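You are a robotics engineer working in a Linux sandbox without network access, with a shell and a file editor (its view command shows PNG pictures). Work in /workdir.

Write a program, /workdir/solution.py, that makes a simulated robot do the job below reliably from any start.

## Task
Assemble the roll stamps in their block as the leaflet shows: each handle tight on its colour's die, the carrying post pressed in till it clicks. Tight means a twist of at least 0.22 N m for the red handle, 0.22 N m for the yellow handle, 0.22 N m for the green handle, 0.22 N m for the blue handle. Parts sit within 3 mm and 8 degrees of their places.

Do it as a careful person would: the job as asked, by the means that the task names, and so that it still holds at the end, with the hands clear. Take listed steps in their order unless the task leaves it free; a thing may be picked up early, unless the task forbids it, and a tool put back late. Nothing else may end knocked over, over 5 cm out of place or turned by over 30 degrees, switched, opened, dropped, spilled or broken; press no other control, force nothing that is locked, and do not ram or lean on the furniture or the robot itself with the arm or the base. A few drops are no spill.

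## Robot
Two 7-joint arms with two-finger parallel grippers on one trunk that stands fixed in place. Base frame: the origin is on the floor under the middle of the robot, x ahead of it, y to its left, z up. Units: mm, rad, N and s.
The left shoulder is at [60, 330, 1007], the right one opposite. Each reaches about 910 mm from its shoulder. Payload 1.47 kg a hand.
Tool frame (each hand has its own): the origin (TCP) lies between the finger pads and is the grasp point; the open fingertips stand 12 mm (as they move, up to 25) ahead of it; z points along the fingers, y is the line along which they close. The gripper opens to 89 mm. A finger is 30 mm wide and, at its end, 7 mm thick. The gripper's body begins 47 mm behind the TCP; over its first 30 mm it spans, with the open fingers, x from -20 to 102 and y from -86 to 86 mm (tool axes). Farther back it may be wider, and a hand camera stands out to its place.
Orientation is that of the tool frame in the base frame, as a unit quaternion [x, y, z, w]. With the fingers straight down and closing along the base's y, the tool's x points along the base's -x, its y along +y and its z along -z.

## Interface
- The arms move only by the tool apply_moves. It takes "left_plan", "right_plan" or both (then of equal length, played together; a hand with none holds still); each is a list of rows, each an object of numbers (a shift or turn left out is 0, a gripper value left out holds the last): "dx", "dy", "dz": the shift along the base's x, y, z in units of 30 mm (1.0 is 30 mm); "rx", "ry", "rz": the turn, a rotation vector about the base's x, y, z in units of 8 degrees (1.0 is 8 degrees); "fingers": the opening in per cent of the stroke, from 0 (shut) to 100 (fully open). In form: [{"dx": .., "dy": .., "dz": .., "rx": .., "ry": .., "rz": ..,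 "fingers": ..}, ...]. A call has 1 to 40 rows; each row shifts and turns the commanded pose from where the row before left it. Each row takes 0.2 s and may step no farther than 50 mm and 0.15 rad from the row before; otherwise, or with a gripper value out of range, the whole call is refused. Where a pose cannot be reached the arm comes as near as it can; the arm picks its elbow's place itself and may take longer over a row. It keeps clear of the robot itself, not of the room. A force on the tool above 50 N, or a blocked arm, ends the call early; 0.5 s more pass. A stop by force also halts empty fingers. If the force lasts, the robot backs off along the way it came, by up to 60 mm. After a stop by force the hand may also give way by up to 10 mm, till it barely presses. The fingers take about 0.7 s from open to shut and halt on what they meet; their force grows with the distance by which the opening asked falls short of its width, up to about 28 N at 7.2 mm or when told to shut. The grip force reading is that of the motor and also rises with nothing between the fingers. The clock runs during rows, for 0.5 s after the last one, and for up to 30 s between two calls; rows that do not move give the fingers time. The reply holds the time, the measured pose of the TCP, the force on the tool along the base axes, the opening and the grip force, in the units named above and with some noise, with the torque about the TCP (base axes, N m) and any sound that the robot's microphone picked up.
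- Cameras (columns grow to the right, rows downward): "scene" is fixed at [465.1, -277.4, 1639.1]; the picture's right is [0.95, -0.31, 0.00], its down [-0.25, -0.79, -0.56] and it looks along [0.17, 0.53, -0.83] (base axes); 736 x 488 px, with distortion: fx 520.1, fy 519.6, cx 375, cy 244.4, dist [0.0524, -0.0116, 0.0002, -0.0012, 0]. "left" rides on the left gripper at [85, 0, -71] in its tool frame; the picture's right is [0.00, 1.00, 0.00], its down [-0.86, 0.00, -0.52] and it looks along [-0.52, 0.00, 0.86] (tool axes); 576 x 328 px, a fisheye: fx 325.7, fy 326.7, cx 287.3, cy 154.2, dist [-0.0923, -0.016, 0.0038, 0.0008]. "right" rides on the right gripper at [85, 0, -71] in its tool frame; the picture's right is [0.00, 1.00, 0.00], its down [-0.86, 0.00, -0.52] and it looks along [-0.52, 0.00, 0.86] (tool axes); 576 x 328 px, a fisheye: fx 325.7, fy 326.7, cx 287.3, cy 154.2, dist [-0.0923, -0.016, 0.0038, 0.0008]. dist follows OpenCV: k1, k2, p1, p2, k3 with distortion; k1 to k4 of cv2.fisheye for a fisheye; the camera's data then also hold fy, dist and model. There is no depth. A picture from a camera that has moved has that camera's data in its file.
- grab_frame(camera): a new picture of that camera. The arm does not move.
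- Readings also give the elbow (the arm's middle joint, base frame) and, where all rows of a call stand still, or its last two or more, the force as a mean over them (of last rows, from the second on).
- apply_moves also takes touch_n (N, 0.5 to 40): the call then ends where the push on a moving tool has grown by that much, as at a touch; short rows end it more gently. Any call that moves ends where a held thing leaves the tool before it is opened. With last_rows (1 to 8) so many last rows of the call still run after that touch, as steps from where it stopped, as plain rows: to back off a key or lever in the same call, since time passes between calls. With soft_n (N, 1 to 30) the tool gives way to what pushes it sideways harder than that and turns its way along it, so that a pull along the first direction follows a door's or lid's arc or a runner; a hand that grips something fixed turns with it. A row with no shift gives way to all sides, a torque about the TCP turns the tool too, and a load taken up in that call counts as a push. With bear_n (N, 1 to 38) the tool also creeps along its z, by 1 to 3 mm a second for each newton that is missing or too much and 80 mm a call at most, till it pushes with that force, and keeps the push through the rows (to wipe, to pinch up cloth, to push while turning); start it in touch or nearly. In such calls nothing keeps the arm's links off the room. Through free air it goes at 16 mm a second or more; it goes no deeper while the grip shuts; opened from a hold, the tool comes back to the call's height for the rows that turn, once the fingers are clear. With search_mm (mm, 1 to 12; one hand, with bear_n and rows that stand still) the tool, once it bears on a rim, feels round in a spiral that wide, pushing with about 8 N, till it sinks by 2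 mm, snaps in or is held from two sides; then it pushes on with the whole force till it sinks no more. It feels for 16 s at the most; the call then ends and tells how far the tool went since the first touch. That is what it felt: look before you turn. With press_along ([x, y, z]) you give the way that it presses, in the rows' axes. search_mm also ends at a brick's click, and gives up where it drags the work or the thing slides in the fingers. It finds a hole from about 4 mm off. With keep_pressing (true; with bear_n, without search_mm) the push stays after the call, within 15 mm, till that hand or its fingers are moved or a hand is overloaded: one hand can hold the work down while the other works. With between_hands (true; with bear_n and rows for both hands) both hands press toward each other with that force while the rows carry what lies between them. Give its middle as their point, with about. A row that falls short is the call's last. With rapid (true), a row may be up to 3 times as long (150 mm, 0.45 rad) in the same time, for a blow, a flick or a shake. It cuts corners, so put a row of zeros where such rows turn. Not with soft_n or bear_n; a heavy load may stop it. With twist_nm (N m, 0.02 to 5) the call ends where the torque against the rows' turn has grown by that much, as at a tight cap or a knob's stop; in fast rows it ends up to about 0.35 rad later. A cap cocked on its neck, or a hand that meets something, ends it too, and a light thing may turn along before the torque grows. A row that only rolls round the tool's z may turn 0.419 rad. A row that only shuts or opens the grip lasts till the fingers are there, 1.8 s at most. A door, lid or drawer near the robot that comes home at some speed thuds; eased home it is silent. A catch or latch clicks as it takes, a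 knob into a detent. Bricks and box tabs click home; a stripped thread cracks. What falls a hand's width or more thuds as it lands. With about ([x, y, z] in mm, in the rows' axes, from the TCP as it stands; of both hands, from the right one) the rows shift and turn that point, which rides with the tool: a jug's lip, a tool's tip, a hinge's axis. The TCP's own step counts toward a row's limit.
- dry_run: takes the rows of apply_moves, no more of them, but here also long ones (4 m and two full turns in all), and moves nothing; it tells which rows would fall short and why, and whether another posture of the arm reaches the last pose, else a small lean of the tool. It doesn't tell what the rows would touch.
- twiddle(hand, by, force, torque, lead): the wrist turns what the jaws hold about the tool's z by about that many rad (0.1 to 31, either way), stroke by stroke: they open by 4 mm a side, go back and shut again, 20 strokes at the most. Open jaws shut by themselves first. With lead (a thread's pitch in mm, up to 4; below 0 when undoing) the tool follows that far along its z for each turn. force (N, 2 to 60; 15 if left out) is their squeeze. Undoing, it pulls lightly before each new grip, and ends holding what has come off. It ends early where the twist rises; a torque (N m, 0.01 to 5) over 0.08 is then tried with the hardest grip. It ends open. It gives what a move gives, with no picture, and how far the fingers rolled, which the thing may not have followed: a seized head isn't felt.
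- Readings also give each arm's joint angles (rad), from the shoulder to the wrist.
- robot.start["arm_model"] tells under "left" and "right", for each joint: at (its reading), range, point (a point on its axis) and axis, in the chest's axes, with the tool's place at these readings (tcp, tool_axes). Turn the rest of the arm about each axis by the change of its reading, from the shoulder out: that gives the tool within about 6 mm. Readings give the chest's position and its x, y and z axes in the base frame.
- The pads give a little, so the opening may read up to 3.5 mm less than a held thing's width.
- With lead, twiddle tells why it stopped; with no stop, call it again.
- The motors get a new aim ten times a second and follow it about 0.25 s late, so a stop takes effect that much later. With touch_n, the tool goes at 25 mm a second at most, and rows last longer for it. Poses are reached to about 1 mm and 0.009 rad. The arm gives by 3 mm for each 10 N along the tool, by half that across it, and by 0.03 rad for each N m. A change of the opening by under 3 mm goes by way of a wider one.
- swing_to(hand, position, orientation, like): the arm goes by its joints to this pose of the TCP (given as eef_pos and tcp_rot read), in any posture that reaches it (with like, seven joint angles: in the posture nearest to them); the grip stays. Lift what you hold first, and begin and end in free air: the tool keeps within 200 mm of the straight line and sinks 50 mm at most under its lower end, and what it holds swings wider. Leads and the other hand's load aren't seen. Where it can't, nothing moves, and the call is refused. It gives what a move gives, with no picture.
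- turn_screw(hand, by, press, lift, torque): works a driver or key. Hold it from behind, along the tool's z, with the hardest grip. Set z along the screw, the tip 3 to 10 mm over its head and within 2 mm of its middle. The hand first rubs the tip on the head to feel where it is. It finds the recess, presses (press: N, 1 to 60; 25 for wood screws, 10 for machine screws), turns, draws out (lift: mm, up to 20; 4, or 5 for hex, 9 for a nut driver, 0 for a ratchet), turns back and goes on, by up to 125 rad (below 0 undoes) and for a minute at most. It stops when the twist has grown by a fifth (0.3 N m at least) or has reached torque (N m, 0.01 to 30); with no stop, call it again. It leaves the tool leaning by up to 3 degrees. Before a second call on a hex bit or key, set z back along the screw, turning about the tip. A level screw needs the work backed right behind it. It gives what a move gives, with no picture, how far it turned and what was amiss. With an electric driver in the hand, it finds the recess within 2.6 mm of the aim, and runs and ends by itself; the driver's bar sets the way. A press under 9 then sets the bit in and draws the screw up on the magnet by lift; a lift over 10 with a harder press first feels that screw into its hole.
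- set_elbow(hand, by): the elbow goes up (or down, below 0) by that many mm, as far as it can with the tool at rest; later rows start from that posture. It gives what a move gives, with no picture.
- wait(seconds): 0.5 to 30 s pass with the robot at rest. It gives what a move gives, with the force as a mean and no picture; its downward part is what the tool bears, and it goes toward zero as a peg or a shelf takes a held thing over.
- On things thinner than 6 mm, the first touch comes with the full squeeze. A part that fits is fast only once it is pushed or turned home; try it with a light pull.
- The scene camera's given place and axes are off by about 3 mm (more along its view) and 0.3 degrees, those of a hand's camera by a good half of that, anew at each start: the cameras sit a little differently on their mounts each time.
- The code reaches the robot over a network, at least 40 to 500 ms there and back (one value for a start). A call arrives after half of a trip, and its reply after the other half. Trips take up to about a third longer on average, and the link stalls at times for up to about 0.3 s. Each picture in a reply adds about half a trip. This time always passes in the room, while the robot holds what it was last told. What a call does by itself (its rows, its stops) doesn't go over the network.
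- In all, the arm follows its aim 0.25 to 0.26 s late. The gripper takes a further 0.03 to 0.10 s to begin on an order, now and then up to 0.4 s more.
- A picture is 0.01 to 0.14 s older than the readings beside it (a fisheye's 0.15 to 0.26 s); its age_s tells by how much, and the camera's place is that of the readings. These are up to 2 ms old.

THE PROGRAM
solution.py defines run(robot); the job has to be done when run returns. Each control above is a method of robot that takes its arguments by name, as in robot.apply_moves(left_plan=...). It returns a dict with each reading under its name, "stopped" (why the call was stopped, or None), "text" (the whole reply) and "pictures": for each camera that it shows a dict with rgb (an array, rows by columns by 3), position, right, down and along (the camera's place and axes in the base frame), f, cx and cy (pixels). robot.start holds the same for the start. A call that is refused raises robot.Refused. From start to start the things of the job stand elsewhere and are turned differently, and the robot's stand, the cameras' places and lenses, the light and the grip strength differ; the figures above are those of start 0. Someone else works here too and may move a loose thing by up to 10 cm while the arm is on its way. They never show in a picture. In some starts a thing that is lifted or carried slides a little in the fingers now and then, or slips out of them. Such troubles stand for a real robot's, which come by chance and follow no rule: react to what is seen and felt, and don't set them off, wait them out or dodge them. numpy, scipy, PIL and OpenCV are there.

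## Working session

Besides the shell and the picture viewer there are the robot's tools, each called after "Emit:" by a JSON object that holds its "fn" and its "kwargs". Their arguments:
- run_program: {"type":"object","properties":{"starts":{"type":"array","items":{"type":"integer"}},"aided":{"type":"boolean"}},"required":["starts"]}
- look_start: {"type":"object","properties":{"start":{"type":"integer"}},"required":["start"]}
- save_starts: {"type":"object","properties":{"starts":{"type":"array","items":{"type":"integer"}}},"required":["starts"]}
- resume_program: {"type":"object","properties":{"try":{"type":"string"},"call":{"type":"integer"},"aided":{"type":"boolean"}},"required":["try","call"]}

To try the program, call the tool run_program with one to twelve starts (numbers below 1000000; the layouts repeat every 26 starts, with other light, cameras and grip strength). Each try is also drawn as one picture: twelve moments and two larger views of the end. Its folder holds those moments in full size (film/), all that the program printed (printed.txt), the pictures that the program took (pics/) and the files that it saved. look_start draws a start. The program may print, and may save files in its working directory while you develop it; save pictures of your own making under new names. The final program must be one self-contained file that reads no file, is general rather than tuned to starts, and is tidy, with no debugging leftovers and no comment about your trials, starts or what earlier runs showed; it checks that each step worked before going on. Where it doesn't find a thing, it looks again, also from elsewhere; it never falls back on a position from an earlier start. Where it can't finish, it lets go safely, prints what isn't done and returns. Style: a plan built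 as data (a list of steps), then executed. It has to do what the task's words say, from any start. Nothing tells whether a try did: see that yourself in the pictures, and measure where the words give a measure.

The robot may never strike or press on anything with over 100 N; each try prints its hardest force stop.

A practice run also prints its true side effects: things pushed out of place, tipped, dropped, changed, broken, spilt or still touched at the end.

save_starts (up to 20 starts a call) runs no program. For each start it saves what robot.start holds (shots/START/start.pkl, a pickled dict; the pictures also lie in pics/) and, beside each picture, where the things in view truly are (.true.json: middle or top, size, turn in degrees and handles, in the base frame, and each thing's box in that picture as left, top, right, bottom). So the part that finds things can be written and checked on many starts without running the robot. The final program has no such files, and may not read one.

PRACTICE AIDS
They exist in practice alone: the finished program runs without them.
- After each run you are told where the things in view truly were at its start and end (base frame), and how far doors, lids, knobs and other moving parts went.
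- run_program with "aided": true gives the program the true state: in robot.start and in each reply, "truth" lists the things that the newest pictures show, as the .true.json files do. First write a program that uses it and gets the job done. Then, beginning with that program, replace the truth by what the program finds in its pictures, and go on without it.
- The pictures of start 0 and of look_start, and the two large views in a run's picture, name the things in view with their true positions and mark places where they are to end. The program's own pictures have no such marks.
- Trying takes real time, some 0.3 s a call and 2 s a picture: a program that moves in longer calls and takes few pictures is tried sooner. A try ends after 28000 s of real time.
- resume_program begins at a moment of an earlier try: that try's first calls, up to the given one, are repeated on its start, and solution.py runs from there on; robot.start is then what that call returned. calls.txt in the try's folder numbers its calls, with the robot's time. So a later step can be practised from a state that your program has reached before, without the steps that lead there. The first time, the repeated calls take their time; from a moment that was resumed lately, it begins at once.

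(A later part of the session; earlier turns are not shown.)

```bash
cd /workdir && cat src/a_shapes.py src/b_vision.py
```

```text
"""Assembles the roll stamps: dies into the block, ferrules, handles, then the carrying post.

Lengths are in mm and angles in degrees. A pose is a 4 x 4 matrix. A part's frame has its
origin in the middle of its foot and z along its axis.
"""
from contextlib import suppress
from dataclasses import dataclass, field
from itertools import combinations, pairwise, product

import cv2
import numpy as np
from scipy.sparse.csgraph import dijkstra
from scipy.spatial import ConvexHull
from scipy.spatial.transform import Rotation

TABLE, FRONT_EDGE = 740.0, 505.0
X, Y, Z = np.eye(3)
UPRIGHT = np.eye(4)


# ---------------------------------------------------------------- poses

def shift(x=0.0, y=0.0, z=0.0):
    pose = np.eye(4)
    pose[:3, 3] = x, y, z
    return pose


def turn(axis, degrees):
    pose = np.eye(4)
    pose[:3, :3] = cv2.Rodrigues(np.radians(degrees) * np.asarray(axis, float))[0]
    return pose


def raised(pose, height):
    return shift(z=height) @ pose


def twisted(pose, twist, centre):
    """The pose after a shift twist[:3] and a turn twist[3:] about the point centre."""
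    return shift(*(centre + twist[:3])) @ turn(twist[3:], 1) @ shift(*-centre) @ pose


def turned(pose, axis, degrees, centre):
    return twisted(pose, np.r_[0, 0, 0, degrees * axis], centre)


def carried(pose, points):
    return points @ pose[:3, :3].T + pose[:3, 3]


def inverse(pose):
    return np.linalg.inv(pose)


def unit(vectors):
    return vectors / (np.linalg.norm(vectors, axis=-1, keepdims=True) + 1e-12)


def angle(a, b):
    return np.degrees(np.arccos(np.clip(unit(a) @ unit(b), -1, 1)))


def heading(vector):
    return np.degrees(np.arctan2(vector[..., 1], vector[..., 0]))


def wrapped(degrees):
    return (degrees + 180) % 360 - 180


def apart(a, b):
    return np.linalg.norm(a[:3, 3] - b[:3, 3])


def span(reach, step):
    """Values from -reach to reach, about step apart, with 0 among them."""
    count = int(np.ceil(reach / step))
    return np.linspace(-reach, reach, 2 * count + 1)


# ---------------------------------------------------------------- shapes

def rings(sides, profile, x=0.0):
    """Corners of regular polygons at each (radius, height), with one side facing -y."""
    a = np.radians(-90 + (np.arange(sides) + 0.5) * 360 / sides)
    return np.array([(x + r * c, r * s, z) for r, z in profile for c, s in zip(np.cos(a), np.sin(a))])


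def box(xs, ys, zs):
    return np.array(list(product(xs, ys, zs)), float)


class Solid:
    """A convex body, with points along its edges and on its faces."""

    def __init__(self, corners, colour=None, spacing=2.5):
        hull = ConvexHull(corners)
        self.corners, self.colour = corners[hull.vertices], colour
        self.planes = np.unique(hull.equations.round(5), axis=0)
        normals, edges, skin = hull.equations[:, :3], [], []
        for i, triangle in enumerate(hull.simplices):
            for k, j in enumerate(hull.neighbors[i]):
                if i < j and normals[i] @ normals[j] < 0.9999:
                    a, b = corners[np.delete(triangle, k)]
                    count = max(1, round(np.linalg.norm(b - a) / spacing))
                    edges += [(a + (b - a) * (m + 0.5) / count, (b - a) / count, normals[i], normals[j])
                              for m in range(count)]
            count = int(np.ceil(np.ptp(corners[triangle], axis=0).max() / spacing))
            skin += [np.array([u, v, count - u - v]) @ corners[triangle] / count
                     for u in range(count + 1) for v in range(count + 1 - u)]
        self.edges = np.array(edges)
        skin = np.vstack([self.corners, skin])
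        self.skin = skin[np.unique(np.round(skin / (2 * spacing)), axis=0, return_index=True)[1]]

    def placed(self, pose):
        return Solid(carried(pose, self.corners), self.colour)

    def hides(self, points, eye):
        room = -(points @ self.planes[:, :3].T + self.planes[:, 3]) - 0.15
        rate = (eye - points) @ self.planes[:, :3].T + 1e-9
        enter = np.where(rate < 0, room / rate, 0).max(axis=1)
        leave = np.where(rate > 0, room / rate, 1).min(axis=1)
        return enter < leave


@dataclass(eq=False)
class Shape:
    solids: list
    symmetry: int = 1           # how many turns about z look alike; 0 for a round part
    marks: list = ()            # flat features on the solids: holes and pockets

    def __post_init__(self):
        self.edges = np.vstack([solid.edges for solid in [*self.solids, *self.marks]])
        self.corners = np.vstack([solid.corners for solid in self.solids])
        self.skin = np.vstack([solid.skin for solid in self.solids])
        self.colour = self.solids[0].colour
        self.middle = np.array([0, 0, self.solids[0].corners[:, 2].mean()])

    def unhidden(self, points, eye):
        return ~np.any([solid.hides(points, eye) for solid in self.solids], axis=0)

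    def outline(self, eye):
        """Points on the edges that show from eye, and the piece of edge that each stands for."""
        points, pieces, left, right = self.edges.transpose(1, 0, 2)
        sight = unit(eye - points)
        left_faces, right_faces = (left * sight).sum(1), (right * sight).sum(1)
        sharp = (left * right).sum(1) < 0.6
        shows = (left_faces * right_faces < 0) | (sharp & (np.minimum(left_faces, right_faces) > 0.15))
        points, pieces = points[shows], pieces[shows]
        free = self.unhidden(points, eye)
        return points[free], pieces[free]


def mark(sides, radius, height, x=0.0, spacing=2.5):
    return Solid(rings(sides, [(radius, height - 0.02), (radius, height + 0.02)], x), spacing=spacing)


COLOURS = ('red', 'yellow', 'green', 'blue')
POCKETS = {'red': (-127.5, 5, 29.0), 'yellow': (-53.2, 4, 31.8),    # place along the block,
           'green': (53.2, 6, 29.0), 'blue': (127.5, 8, 28.2)}      # sides and radius of the die
BLOCK_TOP, POCKET_FLOOR, DIE_TOP, STUD_TOP, STUD_RADIUS, FERRULE_TOP = 32.0, 20.0, 24.0, 43.0, 3.5, 10.0

BLOCK = Shape([Solid(box((-168, 168), (-43, 43), (0, BLOCK_TOP)), 'white', 4)],
              marks=[mark(sides, radius + 0.4, BLOCK_TOP, x) for x, sides, radius in POCKETS.values()]
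              + [mark(4, 8.7, BLOCK_TOP)])
DIES = {colour: Shape([Solid(rings(sides, [(radius, 2.5), (radius, DIE_TOP)]), colour),
                       Solid(rings(sides, [(radius - 2.5, 0), (radius - 2.5, 2.5)])),
                       Solid(rings(12, [(STUD_RADIUS, DIE_TOP), (STUD_RADIUS, STUD_TOP)]))], sides)
        for colour, (_, sides, radius) in POCKETS.items()}
FERRULE = Shape([Solid(rings(32, [(12.5, 0), (12.5, FERRULE_TOP)]), 'yellow')], 0,
                [mark(16, 4.5, 0), mark(16, 4.5, FERRULE_TOP)])
CAP = [(14.2, 36), (17, 42), (17, 52), (15.6, 55.6), (11, 58.3), (4, 60)]
HANDLES = {colour: Shape([Solid(rings(24, CAP), colour), Solid(rings(24, [(13, 0), (13.8, 12), (13.8, 36)]))], 0)
           for colour in COLOURS}
BAR = np.vstack([box((-x, x), (-y, y), (117 - z, 117 + z))
                 for x, y, z in [(8, 24, 4), (5, 27, 4), (5, 24, 7), (7, 26, 6)]])
POST = Shape([Solid(BAR, 'brown'), Solid(box((-6, 6), (-6, 6), (0, 110)), 'yellow')], 2)
STAND = Shape([Solid(box((-28, 28), (-28, 28), (0, 26)))], 4)
STAND_FLOOR = 6.0
LEAFLET = Shape([Solid(np.array([(x + dx, y, z) for x, z in [(0, 1), (135, 265)]
                                 for y in (-210, 210) for dx in (0, 1)], float), 'white', 7)])


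# ---------------------------------------------------------------- vision

UPRIGHT_MOVES = np.eye(6)[[0, 1, 5]]    # what is free for a thing that rests on a level surface
WOOD = np.array([0.8, 0.63, 0.38])


class View:
    """A picture with its camera, its colours and its edges."""

    def __init__(self, picture, camera, blinds, close):
        """camera is the camera's pose; blinds are (solid, pose) that stand in the way. A close view
        may show only a piece of a thing, and glare may wash out its colour."""
        self.camera, self.close = camera, close
        self.fisheye = picture['model'] == 'fisheye'
        self.lens = np.array([[picture['f'], 0, picture['cx']], [0, picture['fy'], picture['cy']], [0, 0, 1]])
        self.dist = np.array(picture['dist'], float)
        self.blinds = list(blinds)
        self.known = []     # (solid, pose) of the things in it that need no finding
        self.rgb = cv2.GaussianBlur(np.asarray(picture['rgb'], np.float32), (0, 0), 0.7)
        self.size = np.array(self.rgb.shape[1::-1])
        self.colours = self.classify()
        red, green, blue = np.log(self.rgb + 6).transpose(2, 0, 1)
        self.support = self.edge_support(np.dstack([np.log(self.rgb.mean(2) + 15), 2 * (red - green), green - blue]))

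    @property
    def eye(self):
        return self.camera[:3, 3]

    def classify(self):
        """Masks of the parts' colours, with the picture balanced on the wood of the table."""
        spots = self.project(box(np.arange(480, 1000, 6), np.arange(-300, 600, 6), [TABLE]))
        u, v = spots[self.framed(spots)].astype(int).T
        samples = self.rgb[v, u]
        wood = samples[(samples[:, 0] > 1.1 * samples[:, 1]) & (samples[:, 1] > 1.28 * samples[:, 2])]
        balance = WOOD / np.median(wood, axis=0) if len(wood) > 10 else 1 / 255
        hue, saturation, value = cv2.split(cv2.cvtColor((self.rgb * balance).astype(np.float32), cv2.COLOR_RGB2HSV))
        tinted = (saturation > 0.2) & (value > 0.09)
        return {'red': tinted & ((hue < 17) | (hue > 340)) & (saturation > 0.3),
                'brown': tinted & (hue > 17) & (hue < 29) & (value < 0.62) & (saturation > 0.3),
                'yellow': tinted & (hue > 27) & (hue < 65) & (saturation + 0.03 * (hue - 35) > 0.65),
                'green': tinted & (hue > 70) & (hue < 160),
                'blue': (saturation > 0.1) & (value > 0.09) & (hue > 185) & (hue < 245),
                'white': (saturation < 0.27) & (value > 0.5),
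                'dark': (saturation < 0.35) & (value < 0.47)}

    @staticmethod
    def edge_support(tones):
        """For eight directions, how surely each pixel lies on an edge across that direction."""
        gu, gv = (cv2.Sobel(tones, cv2.CV_32F, *order, scale=1 / 8) for order in ((1, 0), (0, 1)))
        uu, uv, vv = (cv2.GaussianBlur((p * q).sum(2), (0, 0), 0.6) for p, q in ((gu, gu), (gu, gv), (gv, gv)))
        energy = uu + vv
        energy = energy + 0.02 ** 2 + 0.25 * cv2.dilate(energy, np.ones((5, 5)))
        return np.array([1.25 * np.maximum(0, (uu - vv) * np.cos(a) + 2 * uv * np.sin(a)) / energy
                         for a in np.arange(8, dtype=np.float32) * np.float32(np.pi / 4)])

    def project(self, points):
        x, y, z = np.moveaxis((points - self.eye) @ self.camera[:3, :3], -1, 0)
        k = self.dist
        if self.fisheye:
            r = np.hypot(x, y) + 1e-9
            t = np.arctan2(r, z).clip(0, 1.3)
            scale = t * np.polyval([k[3], k[2], k[1], k[0], 1], t * t) / r
            u, v = x * scale, y * scale
        else:
            x, y = (x / np.maximum(z, 1)).clip(-1.5, 1.5), (y / np.maximum(z, 1)).clip(-1.5, 1.5)
            r2 = x * x + y * y
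            scale = np.polyval([k[4], k[1], k[0], 1], r2)
            u = x * scale + 2 * k[2] * x * y + k[3] * (r2 + 2 * x * x)
            v = y * scale + 2 * k[3] * x * y + k[2] * (r2 + 2 * y * y)
        return np.stack([u, v], -1) * self.lens.diagonal()[:2] + self.lens[:2, 2]

    def ground(self, pixel, height):
        """The point at this height that the pixel shows."""
        undistort = cv2.fisheye.undistortPoints if self.fisheye else cv2.undistortPoints
        ray = self.camera[:3, :3] @ np.append(undistort(np.array([[pixel]], float), self.lens, self.dist), 1)
        return self.eye + ray * (height - self.eye[2]) / min(ray[2], -1e-3)

    def framed(self, pixels):
        return np.all((pixels > 4) & (pixels < self.size - 5), axis=-1)

    def sees(self, points):
        seen = self.framed(self.project(points))
        for solid, pose in self.blinds + self.known:
            seen &= ~solid.hides((points - pose[:3, 3]) @ pose[:3, :3], (self.eye - pose[:3, 3]) @ pose[:3, :3])
        return seen

    def pixel_size(self, point):
        return np.linalg.norm(point - self.eye) / self.lens[0, 0]

    def blobs(self, colour):
        """The middle (pixel) and area of each patch of a colour that no known thing accounts for."""
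        mask = cv2.morphologyEx(self.colours[colour].astype(np.uint8), cv2.MORPH_CLOSE, np.ones((3, 3)))
        for solid, pose in self.known:
            if solid.colour == colour:
                hull = cv2.convexHull(np.rint(self.project(carried(pose, solid.corners))).astype(np.int32))
                cv2.polylines(cv2.fillConvexPoly(mask, hull, 0), [hull], True, 0, 5)
        found = []
        for contour in cv2.findContours(mask, cv2.RETR_LIST, cv2.CHAIN_APPROX_SIMPLE)[0]:
            moments = cv2.moments(cv2.convexHull(contour))
            if moments['m00'] > 12 and cv2.contourArea(contour, True) < 0:
                found.append((np.array([moments['m10'], moments['m01']]) / moments['m00'], moments['m00']))
        return found

    def outline(self, shape, pose):
        """The shape's edges in view: points, their normals and lengths in pixels, share in view."""
        points, pieces = shape.outline(carried(inverse(pose), self.eye))
        points, pieces = carried(pose, points), pieces @ pose[:3, :3].T
        seen = self.sees(points)
        points, pieces = points[seen], pieces[seen]
        along = self.project(points + pieces / 2) - self.project(points - pieces / 2)
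        return points, unit(along[:, ::-1] * [1, -1]), np.linalg.norm(along, axis=1), seen.mean()

    def edge_scores(self, shape, pose, offsets):
        """For each shift of the pose, the share of the shape's edges that the picture shows."""
        points, normals, lengths, _ = self.outline(shape, pose)
        every = 1 + len(points) // 150
        points, normals, lengths = points[::every], normals[::every], lengths[::every]
        u, v = np.moveaxis(np.rint(self.project(points + offsets[:, None])).clip(0, self.size - 1).astype(int), -1, 0)
        return self.support[np.rint(heading(normals) / 22.5).astype(int) % 8, v, u] @ lengths / (lengths.sum() + 5)

    def colour_share(self, shape, pose):
        """The share of the shape's coloured faces that has the right colour in the picture."""
        right, eye = [], carried(inverse(pose), self.eye)
        for solid in shape.solids:
            if solid.colour:
                skin, centre = solid.skin[shape.unhidden(solid.skin, eye)], solid.corners.mean(0)
                points = carried(pose, centre + 0.8 * (skin - centre))
                u, v = np.rint(self.project(points[self.sees(points)])).astype(int).T
                right += list(self.colours[solid.colour][v, u])
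        return np.mean(right) if right else 0.0

    def score(self, shape, pose):
        """How well the picture bears out this pose, from 0 to 1."""
        edges = self.edge_scores(shape, pose, np.zeros((1, 3)))[0]
        _, _, lengths, share = self.outline(shape, pose)
        coloured = np.clip(self.colour_share(shape, pose) / 0.4, 0.7 * self.close, 1)
        shown = max(share / 0.45, lengths.sum() / (120 if self.close else 300))
        return edges * coloured * min(1, shown)

    def edge_misses(self, shape, pose, blur):
        """For points on the shape's edges: the way to the picture's nearest edge (pixels), the
        weight of that finding, and how the edge moves in the picture for a shift of the point."""
        points, normals, lengths, _ = self.outline(shape, pose)
        if not len(points):
            return points, lengths, lengths, points
        pixels, steps = self.project(points), np.arange(-6, 6.1, 0.5)
        line = (pixels[:, None] + normals[:, None] * steps[:, None]).astype(np.float32)
        profile = cv2.remap(self.rgb, line, None, cv2.INTER_CUBIC, borderMode=cv2.BORDER_REPLICATE)
        slope = np.linalg.norm(profile[:, 2:] - profile[:, :-2], axis=2)
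        before, peak, after = slope[:, :-2], slope[:, 1:-1], slope[:, 2:]
        misses = steps[2:-2] + 0.25 * (after - before) / np.maximum(2 * peak - before - after, 1e-6)
        strength = (peak >= np.maximum(before, after)) * peak ** 2 / (peak ** 2 + 8 ** 2)
        weights = strength / (1 + (misses / blur) ** 2) ** 2
        best = np.arange(len(points)), weights.argmax(1)
        rates = ((self.project(points + 0.1 * np.eye(3)[:, None]) - pixels) * normals).sum(2).T / 0.1
        return points, misses[best].clip(-6, 6), weights[best] * np.minimum(lengths, 6) / 6, rates


def twist_rates(points, rates, centre):
    return np.hstack([rates, np.cross(points - centre, rates) * np.pi / 180])


def weighted_solution(rates, misses, weights, damping):
    return np.linalg.solve((rates.T * weights) @ rates + np.diag(damping), (rates.T * weights) @ misses)


def refine(views, shape, pose, moves):
    """Pulls the shape's edges onto the pictures' edges, by the twists in moves only."""
    for blur in (3, 2, 1.5, 1, 1, 0.7):
        findings = [view.edge_misses(shape, pose, blur) for view in views]
        points, misses, weights, rates = map(np.concatenate, zip(*findings))
        centre = carried(pose, shape.middle)
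        step = weighted_solution(twist_rates(points, rates, centre) @ moves.T, misses, weights, [0.05] * len(moves))
        pose = twisted(pose, step @ moves, centre)
    return pose


def match(view, shape, poses, reach, moves=UPRIGHT_MOVES, step=2.0):
    """The best pose near any of poses, shifted by up to reach along the first two moves."""
    steps = span(reach, step * view.pixel_size(poses[0][:3, 3]))
    offsets = np.array(list(product(steps, steps))) @ moves[:2, :3]
    scores = np.array([view.edge_scores(shape, pose, offsets) for pose in poses])
    results = []
    for index in np.argsort(-scores.max(1))[:2]:
        pose = refine([view], shape, shift(*offsets[scores[index].argmax()]) @ poses[index], moves)
        results.append((view.score(shape, pose), pose))
    return max(results, key=lambda result: result[0])


def calibrate(views, block):
    """Fits the block's pose and the camera's seat on the hand to views from several sides."""
    given, seat = [view.camera for view in views], np.zeros(6)
    stiffness = np.array([0, 0, 0, 0.3, 0.3, 0.3, 30, 30, 30])
    for blur in np.geomspace(6, 0.7, 24):
        rows = []
        for view in views:
            points, misses, weights, rates = view.edge_misses(BLOCK, block, blur)
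            of_camera = -twist_rates(points, rates, view.eye) @ np.kron(np.eye(2), view.camera[:3, :3])
            of_block = twist_rates(points, rates, block[:3, 3]) @ UPRIGHT_MOVES.T
            rows.append((np.hstack([of_block, of_camera]), misses, weights))
        rows.append((np.eye(9), np.r_[0, 0, 0, -seat], stiffness))
        step = weighted_solution(*map(np.concatenate, zip(*rows)), [0.05] * 9)
        block, seat = twisted(block, step[:3] @ UPRIGHT_MOVES, block[:3, 3]), seat + step[3:]
        mount = twisted(np.eye(4), seat, np.zeros(3))
        for view, camera in zip(views, given):
            view.camera = camera @ mount
    return block, mount


def post_as_seen(view, pose):
    """The pose of the post, swung about its bar so that its foot is where the picture's brass ends."""
    bar, facing = carried(pose, POST.middle), np.sign(carried(inverse(pose), view.eye)[0])
    pitches = span(8, 0.2)
    poses = [turned(pose, pose[:3, 1], pitch, bar) for pitch in pitches]
    foot = box([6 * facing], span(3, 1), [0])
    feet = view.project(np.array([carried(pose, foot) for pose in poses])).astype(np.float32)
    cover = cv2.convexHull(view.project(carried(pose, BAR)).astype(np.float32))
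    clear = np.array([cv2.pointPolygonTest(cover, pixels.mean(0).tolist(), True) < -8 for pixels in feet])
    brass = cv2.remap(view.rgb[..., 0] - view.rgb[..., 2], feet, None, cv2.INTER_LINEAR).mean(1)
    steps = abs(brass[4:] - brass[:-4]) * clear[2:-2] / (1 + (pitches[2:-2] / 8) ** 2)
    return poses[2 + steps.argmax()] if steps.max() > 7 else pose
```

```bash
cd /workdir && cat src/c_hand.py src/e_find.py
```

```text
# ---------------------------------------------------------------- the hand

STROKE = 89.0
PAD_LENGTH, PAD_HALF_WIDTH = 34.0, 15.0
SHOULDERS = {'left': np.array([60, 330, 1007.0]), 'right': np.array([60, -330, 1007.0])}
UPPER_ARM, FOREARM, FOREARM_SKEW = 297.7, 351.2, 12.75
WRIST_BEHIND, WRIST_ASIDE, ARM_RADIUS = 247.0, 76.0, 62.0
LASTING_ERROR = 0.6     # the share of the tool's miss that stays over a short move
FREE_HEIGHT = 985.0
EASY_POSTURE = [0, 0.3, 0, 1.6, 0, 1.3, 0]
CAMERA, CAMERA_TILT = np.array([85, 0, -71.0]), 31.0


def pointing(yaw, lean):
    """The tool with its camera towards yaw and its fingers leaning from straight down that way."""
    return turn(Z, yaw) @ turn(Y, -lean) @ turn(X, 180)


def yaw_of(tools):
    return heading(tools[..., :3, 1]) + 90


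def fingertip(opening):
    """How far the fingertips stand ahead of the TCP."""
    return np.sqrt(55 ** 2 - (35.47 - (STROKE - opening) / 2) ** 2) - 30.04


def gripper_boxes(*openings):
    """Low and high corners (tool frame) of boxes that hold the hand at all these openings."""
    inner, outer = min(openings) / 2, max(openings) / 2
    front, back = max(map(fingertip, openings)), min(map(fingertip, openings))
    boxes = [((-31, -53, -150), (31, 53, -47)), ((30, -15, -125), (110, 15, -62)),
             ((-56, -17, -130), (-30, 17, -72)), ((-40, -40, -230), (40, 40, -150))]
    for thickness, near, far in [(7.5, 0, 20), (17, 18, 50), (32, 49, 66), (48, 65, 100)]:
        for low, high in [(inner, outer + thickness), (-outer - thickness, -inner)]:
            boxes.append(((-PAD_HALF_WIDTH, low, back - far), (PAD_HALF_WIDTH, high, front - near)))
    return np.array(boxes, float)


def gripper_points(*openings):
    """Points on the surface of the hand, close together near the fingertips."""
    points = []
    for low, high in gripper_boxes(*openings):
        spacing = 8 if high[2] > -20 else 17
        grid = box(*(np.linspace(a, b, 1 + int(np.ceil((b - a) / spacing))) for a, b in zip(low, high)))
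        points.append(grid[(np.isclose(grid, low) | np.isclose(grid, high)).any(1)])
    return np.vstack(points)


def finger_blinds(tool, opening):
    """What the fingers hide from the hand's own camera."""
    return [(Solid(box(*np.transpose([low - 1.2, high + 1.2])), spacing=100), tool)
            for low, high in gripper_boxes(opening)[4:10]]


def arm_state(side, tools):
    """With the elbow up: the wrist's place, the reach that is left, and how far the tool is bent
    down from the forearm (as a sine). Where it isn't bent down, the wrist would turn over."""
    axis = tools[..., :3, 2]
    back = tools[..., :3, 3] - WRIST_BEHIND * axis - SHOULDERS[side]
    forearm = unit(back)
    for _ in range(3):
        wrist = back - WRIST_ASIDE * unit(forearm - axis * (forearm * axis).sum(-1, keepdims=True))
        length, outward = np.linalg.norm(wrist, axis=-1, keepdims=True), unit(wrist * [1, 1, 0])
        drop = np.arccos(((FOREARM ** 2 + length ** 2 - UPPER_ARM ** 2) / (2 * FOREARM * length)).clip(-1, 1))
        pitch = np.arcsin(wrist[..., 2:] / length) - drop - np.radians(FOREARM_SKEW)
        forearm = outward * np.cos(pitch) + Z * np.sin(pitch)
    bend = (axis * (outward * np.sin(pitch) - Z * np.cos(pitch))).sum(-1)
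    return wrist + SHOULDERS[side], UPPER_ARM + FOREARM - length[..., 0], bend


def within_reach(side, tool, least_bend=0.12):
    """The tool, leant in or out about its TCP no more than the arm needs to get there."""
    axis = np.cross(unit((tool[:3, 3] - SHOULDERS[side]) * [1, 1, 0]), Z)
    leant = np.array([turned(tool, axis, lean, tool[:3, 3]) for lean in sorted(range(-30, 41), key=abs)])
    _, spare, bend = arm_state(side, leant)
    return leant[(np.maximum(0, 2.5 - spare) + 20 * np.maximum(0, least_bend - bend)).argmin()]


def wrist_turn(side, tools):
    """How far the tool is turned from having its camera straight away from the shoulder."""
    return wrapped(yaw_of(tools) - heading(tools[..., :3, 3] - SHOULDERS[side]))


def forearm_points(side, tools):
    """Points on the underside of the wrist and forearm."""
    wrist = arm_state(side, tools)[0][:, None]
    under = ARM_RADIUS * np.array([-Z, *(0.7 * (side_ - Z) for side_ in (X, -X, Y, -Y))])
    return np.hstack([wrist + share * (SHOULDERS[side] - wrist) + under for share in (0, 0.08, 0.16, 0.24, 0.32)])


def between(side, start, end, step, step_degrees=8.0):
    """Poses from start to end; the wrist turns the way that keeps it off its joint's stop."""
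    radial = [heading(tool[:3, 3] - SHOULDERS[side]) for tool in (start, end)]
    yaw = radial[1] + wrist_turn(side, end) - radial[0] - wrist_turn(side, start)
    rest = np.degrees(Rotation.from_matrix((turn(Z, -yaw) @ end)[:3, :3] @ start[:3, :3].T).as_rotvec())
    count = max(1, int(np.ceil(max(apart(start, end) / step, np.linalg.norm(rest + yaw * Z) / step_degrees))))
    poses = []
    for share in np.arange(1, count + 1) / count:
        pose = turn(Z, share * yaw) @ turn(rest, share) @ start
        pose[:3, 3] = start[:3, 3] + share * (end[:3, 3] - start[:3, 3])
        poses.append(pose)
    return poses


def route(side, corners, step, step_degrees=8.0):
    """Poses from the first corner over the others to the last, leant where the arm needs it."""
    straight = [pose for start, end in pairwise(corners) for pose in between(side, start, end, step, step_degrees)]
    leant = [corners[0], *(within_reach(side, pose) for pose in straight[:-1]), within_reach(side, corners[-1], 0)]
    return [pose for start, end in pairwise(leant) for pose in between(side, start, end, step + 1, step_degrees + 0.3)]


class Trouble(Exception):
    """Something went otherwise than planned; the step can be tried again."""


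class Slip(Trouble):
    """The held part has fallen out of the fingers."""


class Hand:
    """One arm: where it was told to be (aim), where it is (tool) and what it holds."""

    def __init__(self, robot, side):
        self.robot, self.side = robot, side
        self.clicked = False
        self.read(robot.start)
        self.aim = self.tool
        picture, camera = robot.start['pictures'][side], np.eye(4)
        camera[:3] = np.transpose([picture[key] for key in ('right', 'down', 'along', 'position')])
        self.mount = inverse(self.tool) @ camera
        self.part = self.hold = None    # the part in the fingers, and its pose in the tool frame
        self.seeming = None             # the pose in the tool frame that fits its picture best

    def read(self, reply):
        self.reply = reply
        self.tool = shift(*reply[f'{self.side}_eef_pos'])
        self.tool[:3, :3] = Rotation.from_quat(reply[f'{self.side}_tcp_rot']).as_matrix()
        self.width = reply[f'{self.side}_width']
        self.joints = list(reply[f'{self.side}_joint angles'])
        self.clicked |= any(sound in str(reply.get('heard')) for sound in ('snap', 'click'))

    def rows(self, poses, opening=None):
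        rows = []
        for last, pose in zip([self.aim, *poses], poses):
            spin = np.degrees(Rotation.from_matrix(pose[:3, :3] @ last[:3, :3].T).as_rotvec())
            values = [*(pose - last)[:3, 3] / 30, *spin / 8]
            rows.append(dict(zip(('dx', 'dy', 'dz', 'rx', 'ry', 'rz'), map(float, values))))
            if opening is not None:
                rows[-1]['fingers'] = float(min(100, 100 * opening / STROKE))
        return {f'{self.side}_plan': rows}

    def follow(self, poses, opening=None, **options):
        """Moves through the poses, one a row. Returns why the move ended early, if it did."""
        for first in range(0, len(poses), 40):
            batch = poses[first:first + 40]
            self.read(self.robot.apply_moves(**self.rows(batch, opening), **options))
            stopped = self.reply['stopped']
            self.aim = self.tool if stopped else batch[-1]
            if stopped and 'left the tool' in stopped:
                raise Slip('the part slipped out of the fingers')
            if stopped and not options:
                raise Trouble(f'the {self.side} arm was stopped')
            if stopped:
                return stopped
        return None

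    def approach(self, corners, opening=None, step=30):
        """Goes through free air over the corners. Returns whether it came to the last one."""
        poses = route(self.side, [self.aim, *corners], step)
        self.follow([*poses, poses[-1]], opening)
        if apart(self.tool, corners[-1]) < 3.5:
            return True
        self.relax()
        return False

    def go(self, goal, opening=None, step=30, via=()):
        """Goes to the goal, and once more if it hasn't quite arrived."""
        arrived = self.approach([*via, goal], opening, step) or self.approach([goal], opening, step)
        if not arrived and apart(self.tool, goal) > 5:
            raise Trouble(f'the {self.side} arm fell short')

    def rise(self, height):
        """Goes straight up, as far as the arm's reach allows."""
        poses = [within_reach(self.side, raised(self.aim, step)) for step in np.linspace(0, height, 10)]
        self.approach([self.aim, *(pose for pose in poses if arm_state(self.side, pose)[1] > 1)][-1:], step=15)

    def right_wrist(self):
        """Lifts the hand and swings the arm back into its usual posture, if the wrist has turned over."""
        if abs(self.joints[4]) > 1.9 or self.joints[5] < 0:
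            self.rise(max(0, FREE_HEIGHT - self.tool[2, 3]))
            self.swing(within_reach(self.side, self.tool))

    def lower(self, goal, touch):
        """Goes slowly down to the goal, or till the tool touches. Returns the height that is left."""
        amends = shift(*LASTING_ERROR * (self.aim - self.tool)[:3, 3])
        self.follow([amends @ pose for pose in between(self.side, self.aim, goal, 2)], touch_n=touch)
        return self.tool[2, 3] - goal[2, 3]

    def bear_down(self, poses, force, **options):
        """Moves through the poses while pushing down."""
        self.follow(poses, bear_n=force, press_along=[0, 0, -1], **options)
        self.relax()

    def set_fingers(self, opening):
        self.follow([self.aim], opening)

    def swing(self, goal, posture=EASY_POSTURE):
        self.read(self.robot.swing_to(hand=self.side, position=goal[:3, 3].tolist(), like=posture,
                                      orientation=Rotation.from_matrix(goal[:3, :3]).as_quat().tolist()))
        self.aim = goal

    def relax(self):
        """Makes the pose that the tool has the one it is told to have."""
        self.swing(self.tool, self.joints)

    def look(self, blinds=(), close=True):
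        picture = self.robot.grab_frame(camera=self.side)['pictures'][self.side]
        return View(picture, self.tool @ self.mount, [*finger_blinds(self.tool, self.width), *blinds], close)


# ---------------------------------------------------------------- finding things

DOUBTFUL, SHOWS, LIKELY, SURE, PLAIN = 0.35, 0.42, 0.5, 0.62, 0.75    # scores of a pose in a picture

# Patches (x from, x to, y from, y to) that are white (1) or not white (-1) around a thing.
BLOCK_PATTERN = ([((-188, 188, -60, 60), -1), ((-168, 168, -43, 43), 1)]
                 + [((x - 20, x + 20, -20, 20), -1) for x, _, _ in POCKETS.values()])
LEAFLET_PATTERN = [((-25, 30, -245, 245), -1), ((0, 60, -210, 210), 1)]


def find_pattern(views, pattern, height, yaws):
    """The pose on the table at which the pattern best fits what is white at this height."""
    cell = 4.0
    xs, ys = np.arange(400, 1250, cell), np.arange(-450, 750, cell)
    points, white, looks = box(xs, ys, [height]), 0, 1e-6
    for view in views:
        seen = view.sees(points)
        u, v = np.rint(view.project(points)).clip(0, view.size - 1).astype(int).T
        white, looks = white + seen * (2.0 * view.colours['white'][v, u] - 1), looks + seen
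    white = (white / looks).reshape(len(xs), len(ys)).astype(np.float32)
    around, best = span(260, cell), (-np.inf, None)
    for yaw in yaws:
        x, y, _ = carried(turn(Z, -yaw), box(around, around, [0])).T
        kernel = np.zeros(len(x), np.float32)
        for (x0, x1, y0, y1), value in pattern:
            kernel[(x > x0) & (x < x1) & (y > y0) & (y < y1)] = value
        fit = cv2.filter2D(white, -1, kernel.reshape(len(around), -1), borderType=cv2.BORDER_CONSTANT)
        i, j = np.unravel_index(fit.argmax(), fit.shape)
        if fit[i, j] > best[0]:
            best = fit[i, j], shift(xs[i], ys[j], TABLE) @ turn(Z, yaw)
    return best[1]


def best_match(views, shape, poses, reach):
    """The score and pose of a large thing, from the view that shows the most of it."""
    view = max(views, key=lambda view: view.outline(shape, poses[0])[2].sum())
    return match(view, shape, [pose @ turn(Z, yaw) for pose in poses for yaw in span(3, 1)], reach)


def match_blob(view, part, pixel, area, floor, rest):
    """The score and pose of the part, if it made this patch of colour while resting that way."""
    x, y, _ = point = view.ground(pixel, carried(part.resting(0, 0, floor, rest), part.shape.middle)[2])
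    if not within_work_area(point):
        return 0, None
    yaws = np.arange(0, 360 / (part.shape.symmetry or 360), 8) if rest[2, 2] == 1 else np.arange(0, 360, 12)
    poses = [part.resting(x, y, floor, turn(Z, yaw) @ rest) for yaw in yaws]
    outline = view.project(carried(poses[0], part.shape.solids[0].corners)).astype(np.float32)
    if not 0.25 < area / (cv2.contourArea(cv2.convexHull(outline)) + 1) < 1.9:
        return 0, None
    return match(view, part.shape, poses, 7)


def sightings(view, kinds, block):
    """(score, shape, pose, eye) for each way in which one of these parts explains a patch of colour."""
    found = []
    for colour in {part.shape.colour for part in kinds}:
        for pixel, area in view.blobs(colour):
            floors = [TABLE]
            if np.all(abs(carried(inverse(block), view.ground(pixel, TABLE + BLOCK_TOP + 12))[:2]) < (178, 53)):
                floors += [TABLE + BLOCK_TOP]
            best = 0
            for rest, part, floor in product(range(3), kinds, floors):
                if part.shape.colour == colour and rest < len(part.rests) and not (rest and best > PLAIN):
                    score, pose = match_blob(view, part, pixel, area, floor, part.rests[rest])
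                    best = max(best, score)
                    if score > LIKELY:
                        found.append((score - 0.04 * bool(rest), part.shape, pose, view.eye))
    return found


def crossings(views, colour):
    """Points where the sight lines to patches of a colour meet, those that most views agree on first."""
    lines = [(view.eye, unit(view.ground(pixel, TABLE) - view.eye))
             for view in views for pixel, _ in view.blobs(colour)]
    points = []
    for (a, u), (b, v) in combinations(lines, 2):
        if angle(u, v) > 10 and np.linalg.norm(a - b) > 1:
            s, t = np.linalg.lstsq(np.c_[u, -v], b - a, rcond=None)[0]
            point = (a + s * u + b + t * v) / 2
            if np.linalg.norm(a + s * u - point) < 8 and within_work_area(point + 8 * Z):
                points.append(point)
    points, found = np.array(points), []
    while len(points):
        close = np.linalg.norm(points[:, None] - points, axis=2) < 15
        group = close[close.sum(1).argmax()]
        found.append(np.median(points[group], axis=0))
        points = points[~group]
    return found


def agreement(views, shape, pose):
    """How well several views bear out a pose; the better views count for more."""
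    return np.average(sorted(view.score(shape, pose) for view in views), weights=np.arange(len(views)) + 1)


def any_attitudes(views, shape, point):
    """Rough poses, of whatever attitude, for a shape with its middle near the point."""
    rolls, across, around = np.arange(0, 360 / (shape.symmetry or 360), 15), span(6, 1.5), box(*[span(6, 1.5)] * 3)
    poses = [shift(*point) @ turn(Z, yaw) @ turn(Y, tilt) @ turn(Z, roll - yaw) @ shift(*-shape.middle)
             for tilt, roll in product(range(0, 166, 15), rolls)
             for yaw in np.arange(0, 360, 15 / max(np.sin(np.radians(tilt)), 0.04))]
    poses = [pose for pose in poses if carried(pose, shape.corners)[:, 2].min() > TABLE - 9]
    scores = [sum(view.edge_scores(shape, pose, box(across, across, [0]) @ view.camera[:3, :3].T).max()
                  for view in views) for pose in poses]
    return [shift(*around[sum(view.edge_scores(shape, poses[index], around) for view in views).argmax()]) @ poses[index]
            for index in np.argsort(scores)[-8:]]


def best_fit(views, part, near, block):
    """The score and pose of the part in close views from several sides; a level rest is preferred."""
    shape = part.shape
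    level = [block @ part.seat] + [sighting[2] for view in views for sighting in sightings(view, [part], block)]
    level += [raised(pose, STAND_FLOOR) for pose in level if shape is POST and pose[2, 3] == TABLE]
    level = [refine(views, shape, pose, UPRIGHT_MOVES) for pose in level]
    point = min(crossings(views, shape.colour), key=lambda point: np.linalg.norm(point - near), default=near)
    free = [refine(views, shape, refine(views, shape, pose, np.eye(6)), np.eye(6))
            for pose in level + any_attitudes(views, shape, point)]
    sunk = [min(0, carried(pose, shape.corners)[:, 2].min() - TABLE) for pose in free]
    free = [refine(views, shape, raised(pose, -depth), UPRIGHT_MOVES) for pose, depth in zip(free, sunk)]
    fits = [(agreement(views, shape, pose) - margin, pose)
            for poses, margin in [(level, 0), (free, 0.07)] for pose in poses]
    return max(fits, key=lambda fit: fit[0])
```

```bash
cd /workdir && cat src/d_plan.py
```

```text
# ---------------------------------------------------------------- parts, grasps and room to move

HOVER = 60.0        # from this far above its grasp a part is looked at
WORK_AREA = np.array([[470, -340, TABLE], [1020, 640, TABLE + 140]])
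SPARE_OPENING, TIGHT_OPENING = 16.0, 7.0
FROM_BELOW = (*range(-170, -60, 10), *range(70, 181, 10))      # leans of the fingers from a part's axis
ANY_LEAN = (*range(-60, 61, 5), *FROM_BELOW)
SLANTING = tuple(lean for lean in ANY_LEAN if 35 <= abs(lean) <= 140)


@dataclass
class Faces:
    """Two opposite faces by which a part can be held."""
    yaw: float          # the fingers close along the part's y, turned by this
    width: float
    low: float          # the heights between which the pads may bear
    high: float
    offset: float = 0.0
    leans: tuple = ANY_LEAN
    cost: float = 0.0
    frame: np.ndarray = field(default_factory=shift)    # stands in for the part's frame

    @property
    def middle(self):
        return (self.low + self.high) / 2


def end_faces(bottom, top, low, high, leans):
    """Faces across the axis of a fallen part; low and high are distances from that axis."""
    return Faces(0, top - bottom, low, high, 0, leans, 3, shift(z=(bottom + top) / 2) @ turn(X, 90))


@dataclass(eq=False)
class Part:
    name: str
    shape: Shape
    faces: list
    seat: np.ndarray    # where it belongs, in the block's frame
    depth: float        # how far it sinks from the mouth of its seat
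    guided: float       # from this far above its seat it finds the rest of the way by itself
    rests: list         # the ways it can lie on a table: upright, on its side, and others
    easy_lean: float    # up to this lean of the fingers it can be well seen and guided
    tip: float = 0.0    # set down with this tilt, it tips onto its foot by itself
    pose: np.ndarray = None
    sure: bool = False
    seated: bool = False
    last_seen: np.ndarray = None
    barred: set = field(default_factory=set)    # grasps that didn't work from where it lies

    @property
    def middle(self):
        return carried(self.pose, self.shape.middle)

    @property
    def upright(self):
        return self.pose[2, 2] > 0.95

    def lose(self):
        """Keeps no more of its pose than a place to look at first."""
        if self.pose is not None:
            self.last_seen, self.pose, self.sure, self.seated = self.middle, None, False, False

    def resting(self, x, y, floor, attitude=UPRIGHT):
        """Its pose with this attitude, its middle at x, y and its lowest point on the floor."""
        middle, corners = carried(attitude, self.shape.middle), carried(attitude, self.shape.corners)
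        return shift(x - middle[0], y - middle[1], floor - corners[:, 2].min()) @ attitude

    def alike(self):
        """The turns about its axis that leave the part looking the same."""
        return np.array([turn(Z, yaw) for yaw in np.arange(0, 360, 360 / (self.shape.symmetry or 24))])

    def aligned(self, pose, like):
        """The same placing as pose, turned about the part's axis to come nearest to like."""
        relative = pose[:3, :3].T @ like[:3, :3]
        yaw = np.degrees(np.arctan2(relative[1, 0] - relative[0, 1], relative[0, 0] + relative[1, 1]))
        pitch = 360 / self.shape.symmetry if self.shape.symmetry else 1e-6
        return pose @ turn(Z, pitch * round(yaw / pitch))


def make_die(colour):
    x, sides, radius = POCKETS[colour]
    flat = radius * np.cos(np.pi / sides)
    far = radius if sides % 2 else flat
    faces = [Faces(yaw, flat + far, low, DIE_TOP, (far - flat) / 2, leans) for yaw in (0, 180)[:1 + sides % 2]
             for low, leans in [(14.5, range(-30, 31, 5)), (3, ANY_LEAN)]]
    faces += [Faces(yaw, 2 * STUD_RADIUS, DIE_TOP + 3, STUD_TOP, leans=(45, 50), cost=10)
              for yaw in range(0, 360 // sides, 12)]
    if sides == 6:      # fallen over, it has only corners to its left and right
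        faces += [Faces(90, 2 * radius, 3, DIE_TOP, leans=FROM_BELOW, cost=2)]
    on_stud = 180 - np.degrees(np.arctan2(STUD_TOP - DIE_TOP, flat - STUD_RADIUS))
    return Part(f'{colour} die', DIES[colour], faces, shift(x, 0, POCKET_FLOOR), depth=12, guided=9,
                rests=[UPRIGHT, turn(X, 90), turn(X, on_stud)], easy_lean=15, tip=45)


def make_ferrule(colour):
    """The ferrules are all alike; each is named after the die that it goes on."""
    faces = [Faces(0, 25, 2, FERRULE_TOP), end_faces(0, FERRULE_TOP, 0, 12, (-45, 0, 45))]
    return Part(f'{colour} ferrule', FERRULE, faces, shift(POCKETS[colour][0], 0, POCKET_FLOOR + DIE_TOP),
                depth=19, guided=14, rests=[UPRIGHT, turn(Y, 90)], easy_lean=20, tip=55)


def make_handle(colour):
    """A handle's seat is where it rests on its stud before it is turned."""
    faces = [Faces(0, 34, 42, 52), end_faces(0, 60, -5, 5, (-45, 45))]
    return Part(f'{colour} handle', HANDLES[colour], faces, shift(POCKETS[colour][0], 0, POCKET_FLOOR + STUD_TOP - 4),
                depth=4, guided=2, rests=[UPRIGHT, turn(Y, 84), turn(Y, 152)], easy_lean=15)


def make_post():
    faces = [Faces(0, 54, 111, 123), Faces(90, 16, 111, 123), Faces(0, 12, 45, 75, leans=SLANTING, cost=1),
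             end_faces(110, 124, 14, 26, SLANTING)]
    return Part('post', POST, faces, shift(0, 0, POCKET_FLOOR) @ turn(Z, 90), depth=12, guided=4,
                rests=[UPRIGHT, turn(Y, 89), turn(X, 79.2)], easy_lean=20)


def make_parts():
    return [make(colour) for colour in COLOURS for make in (make_die, make_ferrule, make_handle)] + [make_post()]


@dataclass(eq=False)
class Grasp:
    key: tuple          # the yaw and width of the faces, and the lean
    tool: np.ndarray    # the tool's pose in the part's frame
    width: float
    opening: float
    cost: float


def grasp_at(faces, lean, depth, aside=0.0):
    """The tool with the middle of the faces depth behind its tips, aside towards their lower corner."""
    return (faces.frame @ shift(0, faces.offset, faces.middle) @ pointing(faces.yaw, lean)
            @ shift(aside * np.sign(lean), 0, depth - fingertip(faces.width)))


def bites(part, faces, lean):
    """(depth, aside) for grasps at this lean: the usual ones, and those that just clear the table."""
    found = set(product((7, 12, 17), (0, 5, 10) if 0 < abs(lean) < 60 else (0,)))
    limits = [(faces.middle - faces.low, abs(lean))]
    if not part.upright:
        middle = carried(part.pose @ faces.frame, faces.middle * Z)
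        height = middle[2] - carried(part.pose, part.shape.corners)[:, 2].min()
        limits += [(height - 2.2, abs(lean) - 90)]
    for (reach, slant), aside in product(limits, (0, 5, 10)):
        if abs(slant) <= 60 and (aside == 0 or 0 < abs(slant) < 60):
            corner = (PAD_HALF_WIDTH - aside) * np.sin(np.radians(abs(slant)))
            found.add((min(17, (reach - corner) / np.cos(np.radians(slant))), aside * np.sign(slant)))
    return sorted(found)


def grasps_of(part, spare):
    """The ways to hold a part, with the fingers opening by spare more than its width."""
    grasps = []
    for faces in part.faces:
        opening, line = min(STROKE, faces.width + spare), box([0], [0], np.linspace(faces.low, faces.high, 40))
        hand = gripper_boxes(faces.width + 6, opening) + np.array([[-2], [2]])
        for lean in (lean for lean in faces.leans if abs(lean) <= 60 or not part.upright):
            for depth, aside in bites(part, faces, lean):
                tool = grasp_at(faces, lean, depth, aside)
                x, _, z = carried(inverse(tool) @ faces.frame, line).T
                behind = fingertip(faces.width) - z
                held = (abs(x) < PAD_HALF_WIDTH) & (behind > 0) & (behind < PAD_LENGTH)
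                overlap, skin = (faces.high - faces.low) * held.mean(), carried(inverse(tool), part.shape.skin)[:, None]
                if overlap > 4.5 and not np.all((skin > hand[:, 0]) & (skin < hand[:, 1]), 2).any():
                    cost = (faces.cost + 0.5 * max(0, 9 - overlap) + 0.008 * aside ** 2 + 0.05 * abs(depth - 14)
                            + (min(abs(lean), 50) / 50) ** 2)
                    grasps.append(Grasp((faces.yaw, faces.width, lean), tool, faces.width, opening, cost))
    return grasps


def within_work_area(point, margin=0):
    low, high = WORK_AREA + margin * np.array([[1, 1, 0], [-1, -1, 0]])
    return np.all((low < point) & (point < high))


class Room:
    """The height of everything on the table, for keeping the hands clear of it."""

    CELL, CORNER, SIZE = 2.0, np.array([300, -500]), (500, 650)

    def __init__(self, solids):
        heights = np.full(self.SIZE, TABLE, np.float32)
        for solid, pose in solids:
            corners = self.cells(carried(pose, solid.corners))
            (i, j), (k, m) = corners.min(0), corners.max(0) + 1
            cells = box(range(i, k), range(j, m), [0])[:, :2] * self.CELL + self.CORNER
            normals = solid.planes[:, :3] @ pose[:3, :3].T
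            rise = normals[:, 2] + 1e-9
            levels = (normals @ pose[:3, 3] - solid.planes[:, 3] - cells @ normals[:, :2].T) / rise
            top, bottom = levels[:, rise > 0].min(1), levels[:, rise < 0].max(1)
            heights[i:k, j:m] = np.maximum(heights[i:k, j:m], np.where(top > bottom, top, 0).reshape(k - i, m - j))
        self.tight, self.easy, self.wide = (
            cv2.dilate(heights, cv2.getStructuringElement(cv2.MORPH_ELLIPSE, (size, size))) for size in (5, 9, 17))
        bare = (self.tight == TABLE).astype(np.uint8)
        self.gaps = self.CELL * cv2.distanceTransform(bare, cv2.DIST_L2, 5).clip(0, 500)

    def cells(self, points):
        return np.rint((points[..., :2] - self.CORNER) / self.CELL).astype(int).clip(0, np.array(self.SIZE) - 1)

    def clearances(self, side, tools, points, *maps):
        """How high above each map the arm and these points of the tool stay, for each pose."""
        points = points @ tools[:, :3, :3].transpose(0, 2, 1) + tools[:, None, :3, 3]
        points = np.hstack([points, forearm_points(side, tools)])
        cells = self.cells(points)
        return [(points[..., 2] - heights[cells[..., 0], cells[..., 1]]).min(1) for heights in maps]

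    def costs(self, side, tools, openings, rise=HOVER, least=1.5, slack=0):
        """How awkward each pose of the tool is; infinite where it is out of reach or hits something."""
        spare, bend = np.minimum(arm_state(side, tools)[1:], arm_state(side, raised(tools, rise))[1:])
        wrist, lean = abs(wrist_turn(side, tools)), np.degrees(np.arccos(-tools[:, 2, 2].clip(-1, 1)))
        roll = abs(tools[:, 2, 1])
        costs = (25 / np.maximum(spare, 1) + 4 * np.maximum(0, 0.3 - bend)
                 + (wrist / 120) ** 2 + (lean / 45) ** 2 + 12 * roll)
        costs[(spare < 3 - 3 * slack) | (bend < 0.13 - 0.08 * slack) | (wrist > 160 + 10 * slack)
              | (lean > 80 + 8 * slack) | (roll > 0.55 + 0.1 * slack)] = np.inf
        possible = np.isfinite(costs)
        if possible.any():
            tight, easy = self.clearances(side, tools[possible], gripper_points(*openings), self.tight, self.easy)
            costs[possible] += np.where(tight < least, np.inf, 1.5 * (easy < least) + 0.3 * (tight < least + 1))
        return costs


def options(room, part, pose, grasps):
    """For each hand and grasp: the cost of holding the part at this pose, and the best tool pose."""
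    costs, tools = [], []
    for side in SHOULDERS:
        poses = pose @ part.alike() @ np.array([grasp.tool for grasp in grasps])[:, None]
        table = np.empty(poses.shape[:2])
        for openings in {(grasp.width, grasp.opening) for grasp in grasps}:
            which = np.array([grasp.width == openings[0] for grasp in grasps])
            table[which] = room.costs(side, poses[which].reshape(-1, 4, 4), openings).reshape(which.sum(), -1)
        costs += [table.min(1) + [grasp.cost / 2 for grasp in grasps]]
        tools += [poses[np.arange(len(grasps)), table.argmin(1)]]
    return np.concatenate(costs), np.concatenate(tools)


def free_spots(room, part, count):
    """Places where the part can be put down, and tip over without falling off the table."""
    nearest = FRONT_EDGE + 20 + max(50, part.shape.corners[:, 2].max())
    spots = box(np.arange(nearest, 700, 10), np.arange(-190, 520, 10), [TABLE])
    gap = np.minimum(room.gaps[tuple(room.cells(spots).T)], 75) - 0.02 * abs(spots[:, 0] - 610)
    chosen = []
    for index in np.argsort(-gap):
        if (gap[index] > 36 or not chosen) and all(np.linalg.norm(spots[index] - other) > 70 for other in chosen):
            chosen.append(spots[index])
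    return sorted(chosen, key=lambda spot: abs(spot[1] - 0.6 * part.pose[1, 3]))[:count]


@dataclass
class Transfer:
    side: str
    grasp: Grasp
    pick: np.ndarray        # the tool's pose at the part
    place: np.ndarray       # the part's pose where it is let go
    ending: str             # 'seat', 'rest', or 'tip' where the part then tips onto its foot


def plan_transfer(room, part, seat, seating_side, spare):
    """The first move on the easiest way to the seat, which may lead over rests on the table; or None."""
    grasps = grasps_of(part, spare)
    choices = list(product(SHOULDERS, grasps))
    (first, picks), (last, seats) = (options(room, part, pose, grasps) for pose in (part.pose, seat))
    first[[(side, grasp.key) in part.barred for side, grasp in choices]] = np.inf
    last += [(max(0, abs(grasp.key[2]) - part.easy_lean) / 5) ** 2 if side == seating_side else np.inf
             for side, grasp in choices]
    never = np.full(len(choices), np.inf)
    stops = [(first, never, None, None), (never, last, seats, 'seat')]      # costs to take and to put

    def easiest(bound):
        taking, putting = (np.array([stop[k] for stop in stops]) for k in (0, 1))
        totals, previous = dijkstra((putting[:, None] + taking).min(2) + 4, indices=1, return_predecessors=True)
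        if totals[0] < bound:
            _, costs, tools, ending = stops[previous[0]]
            best = (first + costs).argmin()
            side, grasp = choices[best]
            return Transfer(side, grasp, picks[best], tools[best] @ inverse(grasp.tool), ending)

    if np.isinf(first).all() or easiest(10):
        return easiest(10)
    spots = free_spots(room, part, 5)
    for yaw, spot in product(np.arange(0, 360 / len(part.alike()), 30), spots):
        costs, tools = options(room, part, part.resting(*spot, turn(Z, yaw)), grasps)
        stops.append((costs, costs, tools, 'rest'))
    if part.upright or easiest(22):
        return easiest(np.inf)
    for (spot, standing), yaw in product(zip(spots[:2], stops[2:4]), range(0, 360, 45)):
        costs, tools = options(room, part, part.resting(*spot, turn(Z, yaw) @ part.rests[1]), grasps)
        stops.append((costs, costs, tools, 'rest'))
        if part.tip:
            costs, tools = options(room, part, part.resting(*spot, turn(Z, yaw) @ turn(Y, part.tip)), grasps)
            stops.append((standing[0] + 1, costs, tools, 'tip'))
    return easiest(np.inf)


def plan_drag(room, part):
    """The hand, and the poses through which its shut fingers draw the part to a handier place; or None."""
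    way = np.full(room.SIZE, 1e4, np.float32)       # how far it is to a free spot, round what stands between
    way[tuple(room.cells(np.array(free_spots(room, part, 9))).T)] = 0
    for _ in range(400):
        way = np.minimum(way, cv2.erode(way, np.ones((3, 3))) + room.CELL * (1 + 100 / (room.gaps + 5) ** 1.2))
    skin, best = carried(part.pose, part.shape.skin), (np.inf, None)
    tops = [skin[(2 * skin[:, 2] - np.linalg.norm((skin - point)[:, :2], axis=1)).argmax()]
            for point in (part.middle, skin.mean(0))]
    for top, bearing, length in product(tops, np.arange(0, 360, 20) + heading(part.pose[:3, 2]), (45, 90, 135)):
        steps = np.arange(0, length + 1, 5)[:, None] * turn(Z, bearing)[:3, 0]
        i, j = np.moveaxis(room.cells(skin + steps[:, None]), -1, 0)
        brushed = (room.tight[i, j] > skin[:, 2] + 3).mean(1)
        rolling = 0 if part.upright or part.shape.symmetry else abs(np.cross(unit(steps[-1]), part.pose[:3, 2])[2])
        awkward = 0.1 * way[i[-1], j[-1]].mean() + 60 * (brushed.max() - brushed[0]) + 40 * rolling
        if awkward > best[0] or not within_work_area(top + steps[-1], margin=70):
            continue
        for side, yaw, lean in product(SHOULDERS, range(-60, 61, 20), range(15, 66, 10)):
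            tool = pointing(heading(top - SHOULDERS[side]) + yaw, lean) @ shift(PAD_HALF_WIDTH, 0, -fingertip(0))
            tools = np.array([shift(*top + step) @ tool for step in steps])
            cost = awkward + room.costs(side, tools[::3], [0], rise=25).max()
            best = min(best, (cost, (side, tools)), key=lambda choice: choice[0])
    return best[1]


def longest_turn(room, side, pose, tool, openings):
    """Holding a round part at pose by tool: where the longest clockwise turn starts, and its length."""
    yaws = np.arange(135, -136, -5) - wrist_turn(side, pose @ tool)
    free = np.isfinite(room.costs(side, np.array([pose @ turn(Z, yaw) @ tool for yaw in yaws]), openings, 25, 4))
    runs = [run for run in np.split(yaws, np.flatnonzero(np.diff(free)) + 1)[int(not free[0])::2]]
    run = max(runs, key=len, default=[0])
    return run[0], run[0] - run[-1]


def viewpoints(room, side, target, stations):
    """For each (distances, yaws) within reach: the easiest pose from which the hand's camera sees the target."""
    sight, radial, found = turn(Y, 6 - CAMERA_TILT)[:3, 2], heading(target - SHOULDERS[side]), []
    for distances, yaws in stations:
        for distance in distances:
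            tools = np.array([shift(*target) @ pointing(radial + yaw, lean) @ shift(*-(CAMERA + distance * sight))
                              for yaw, lean in product(yaws, range(-10, 71, 10))])
            costs = room.costs(side, tools, [STROKE], rise=20, least=25) + (1 + tools[:, 2, 2])
            if np.isfinite(costs.min()):
                found.append(tools[costs.argmin()])
                break
    return found
```

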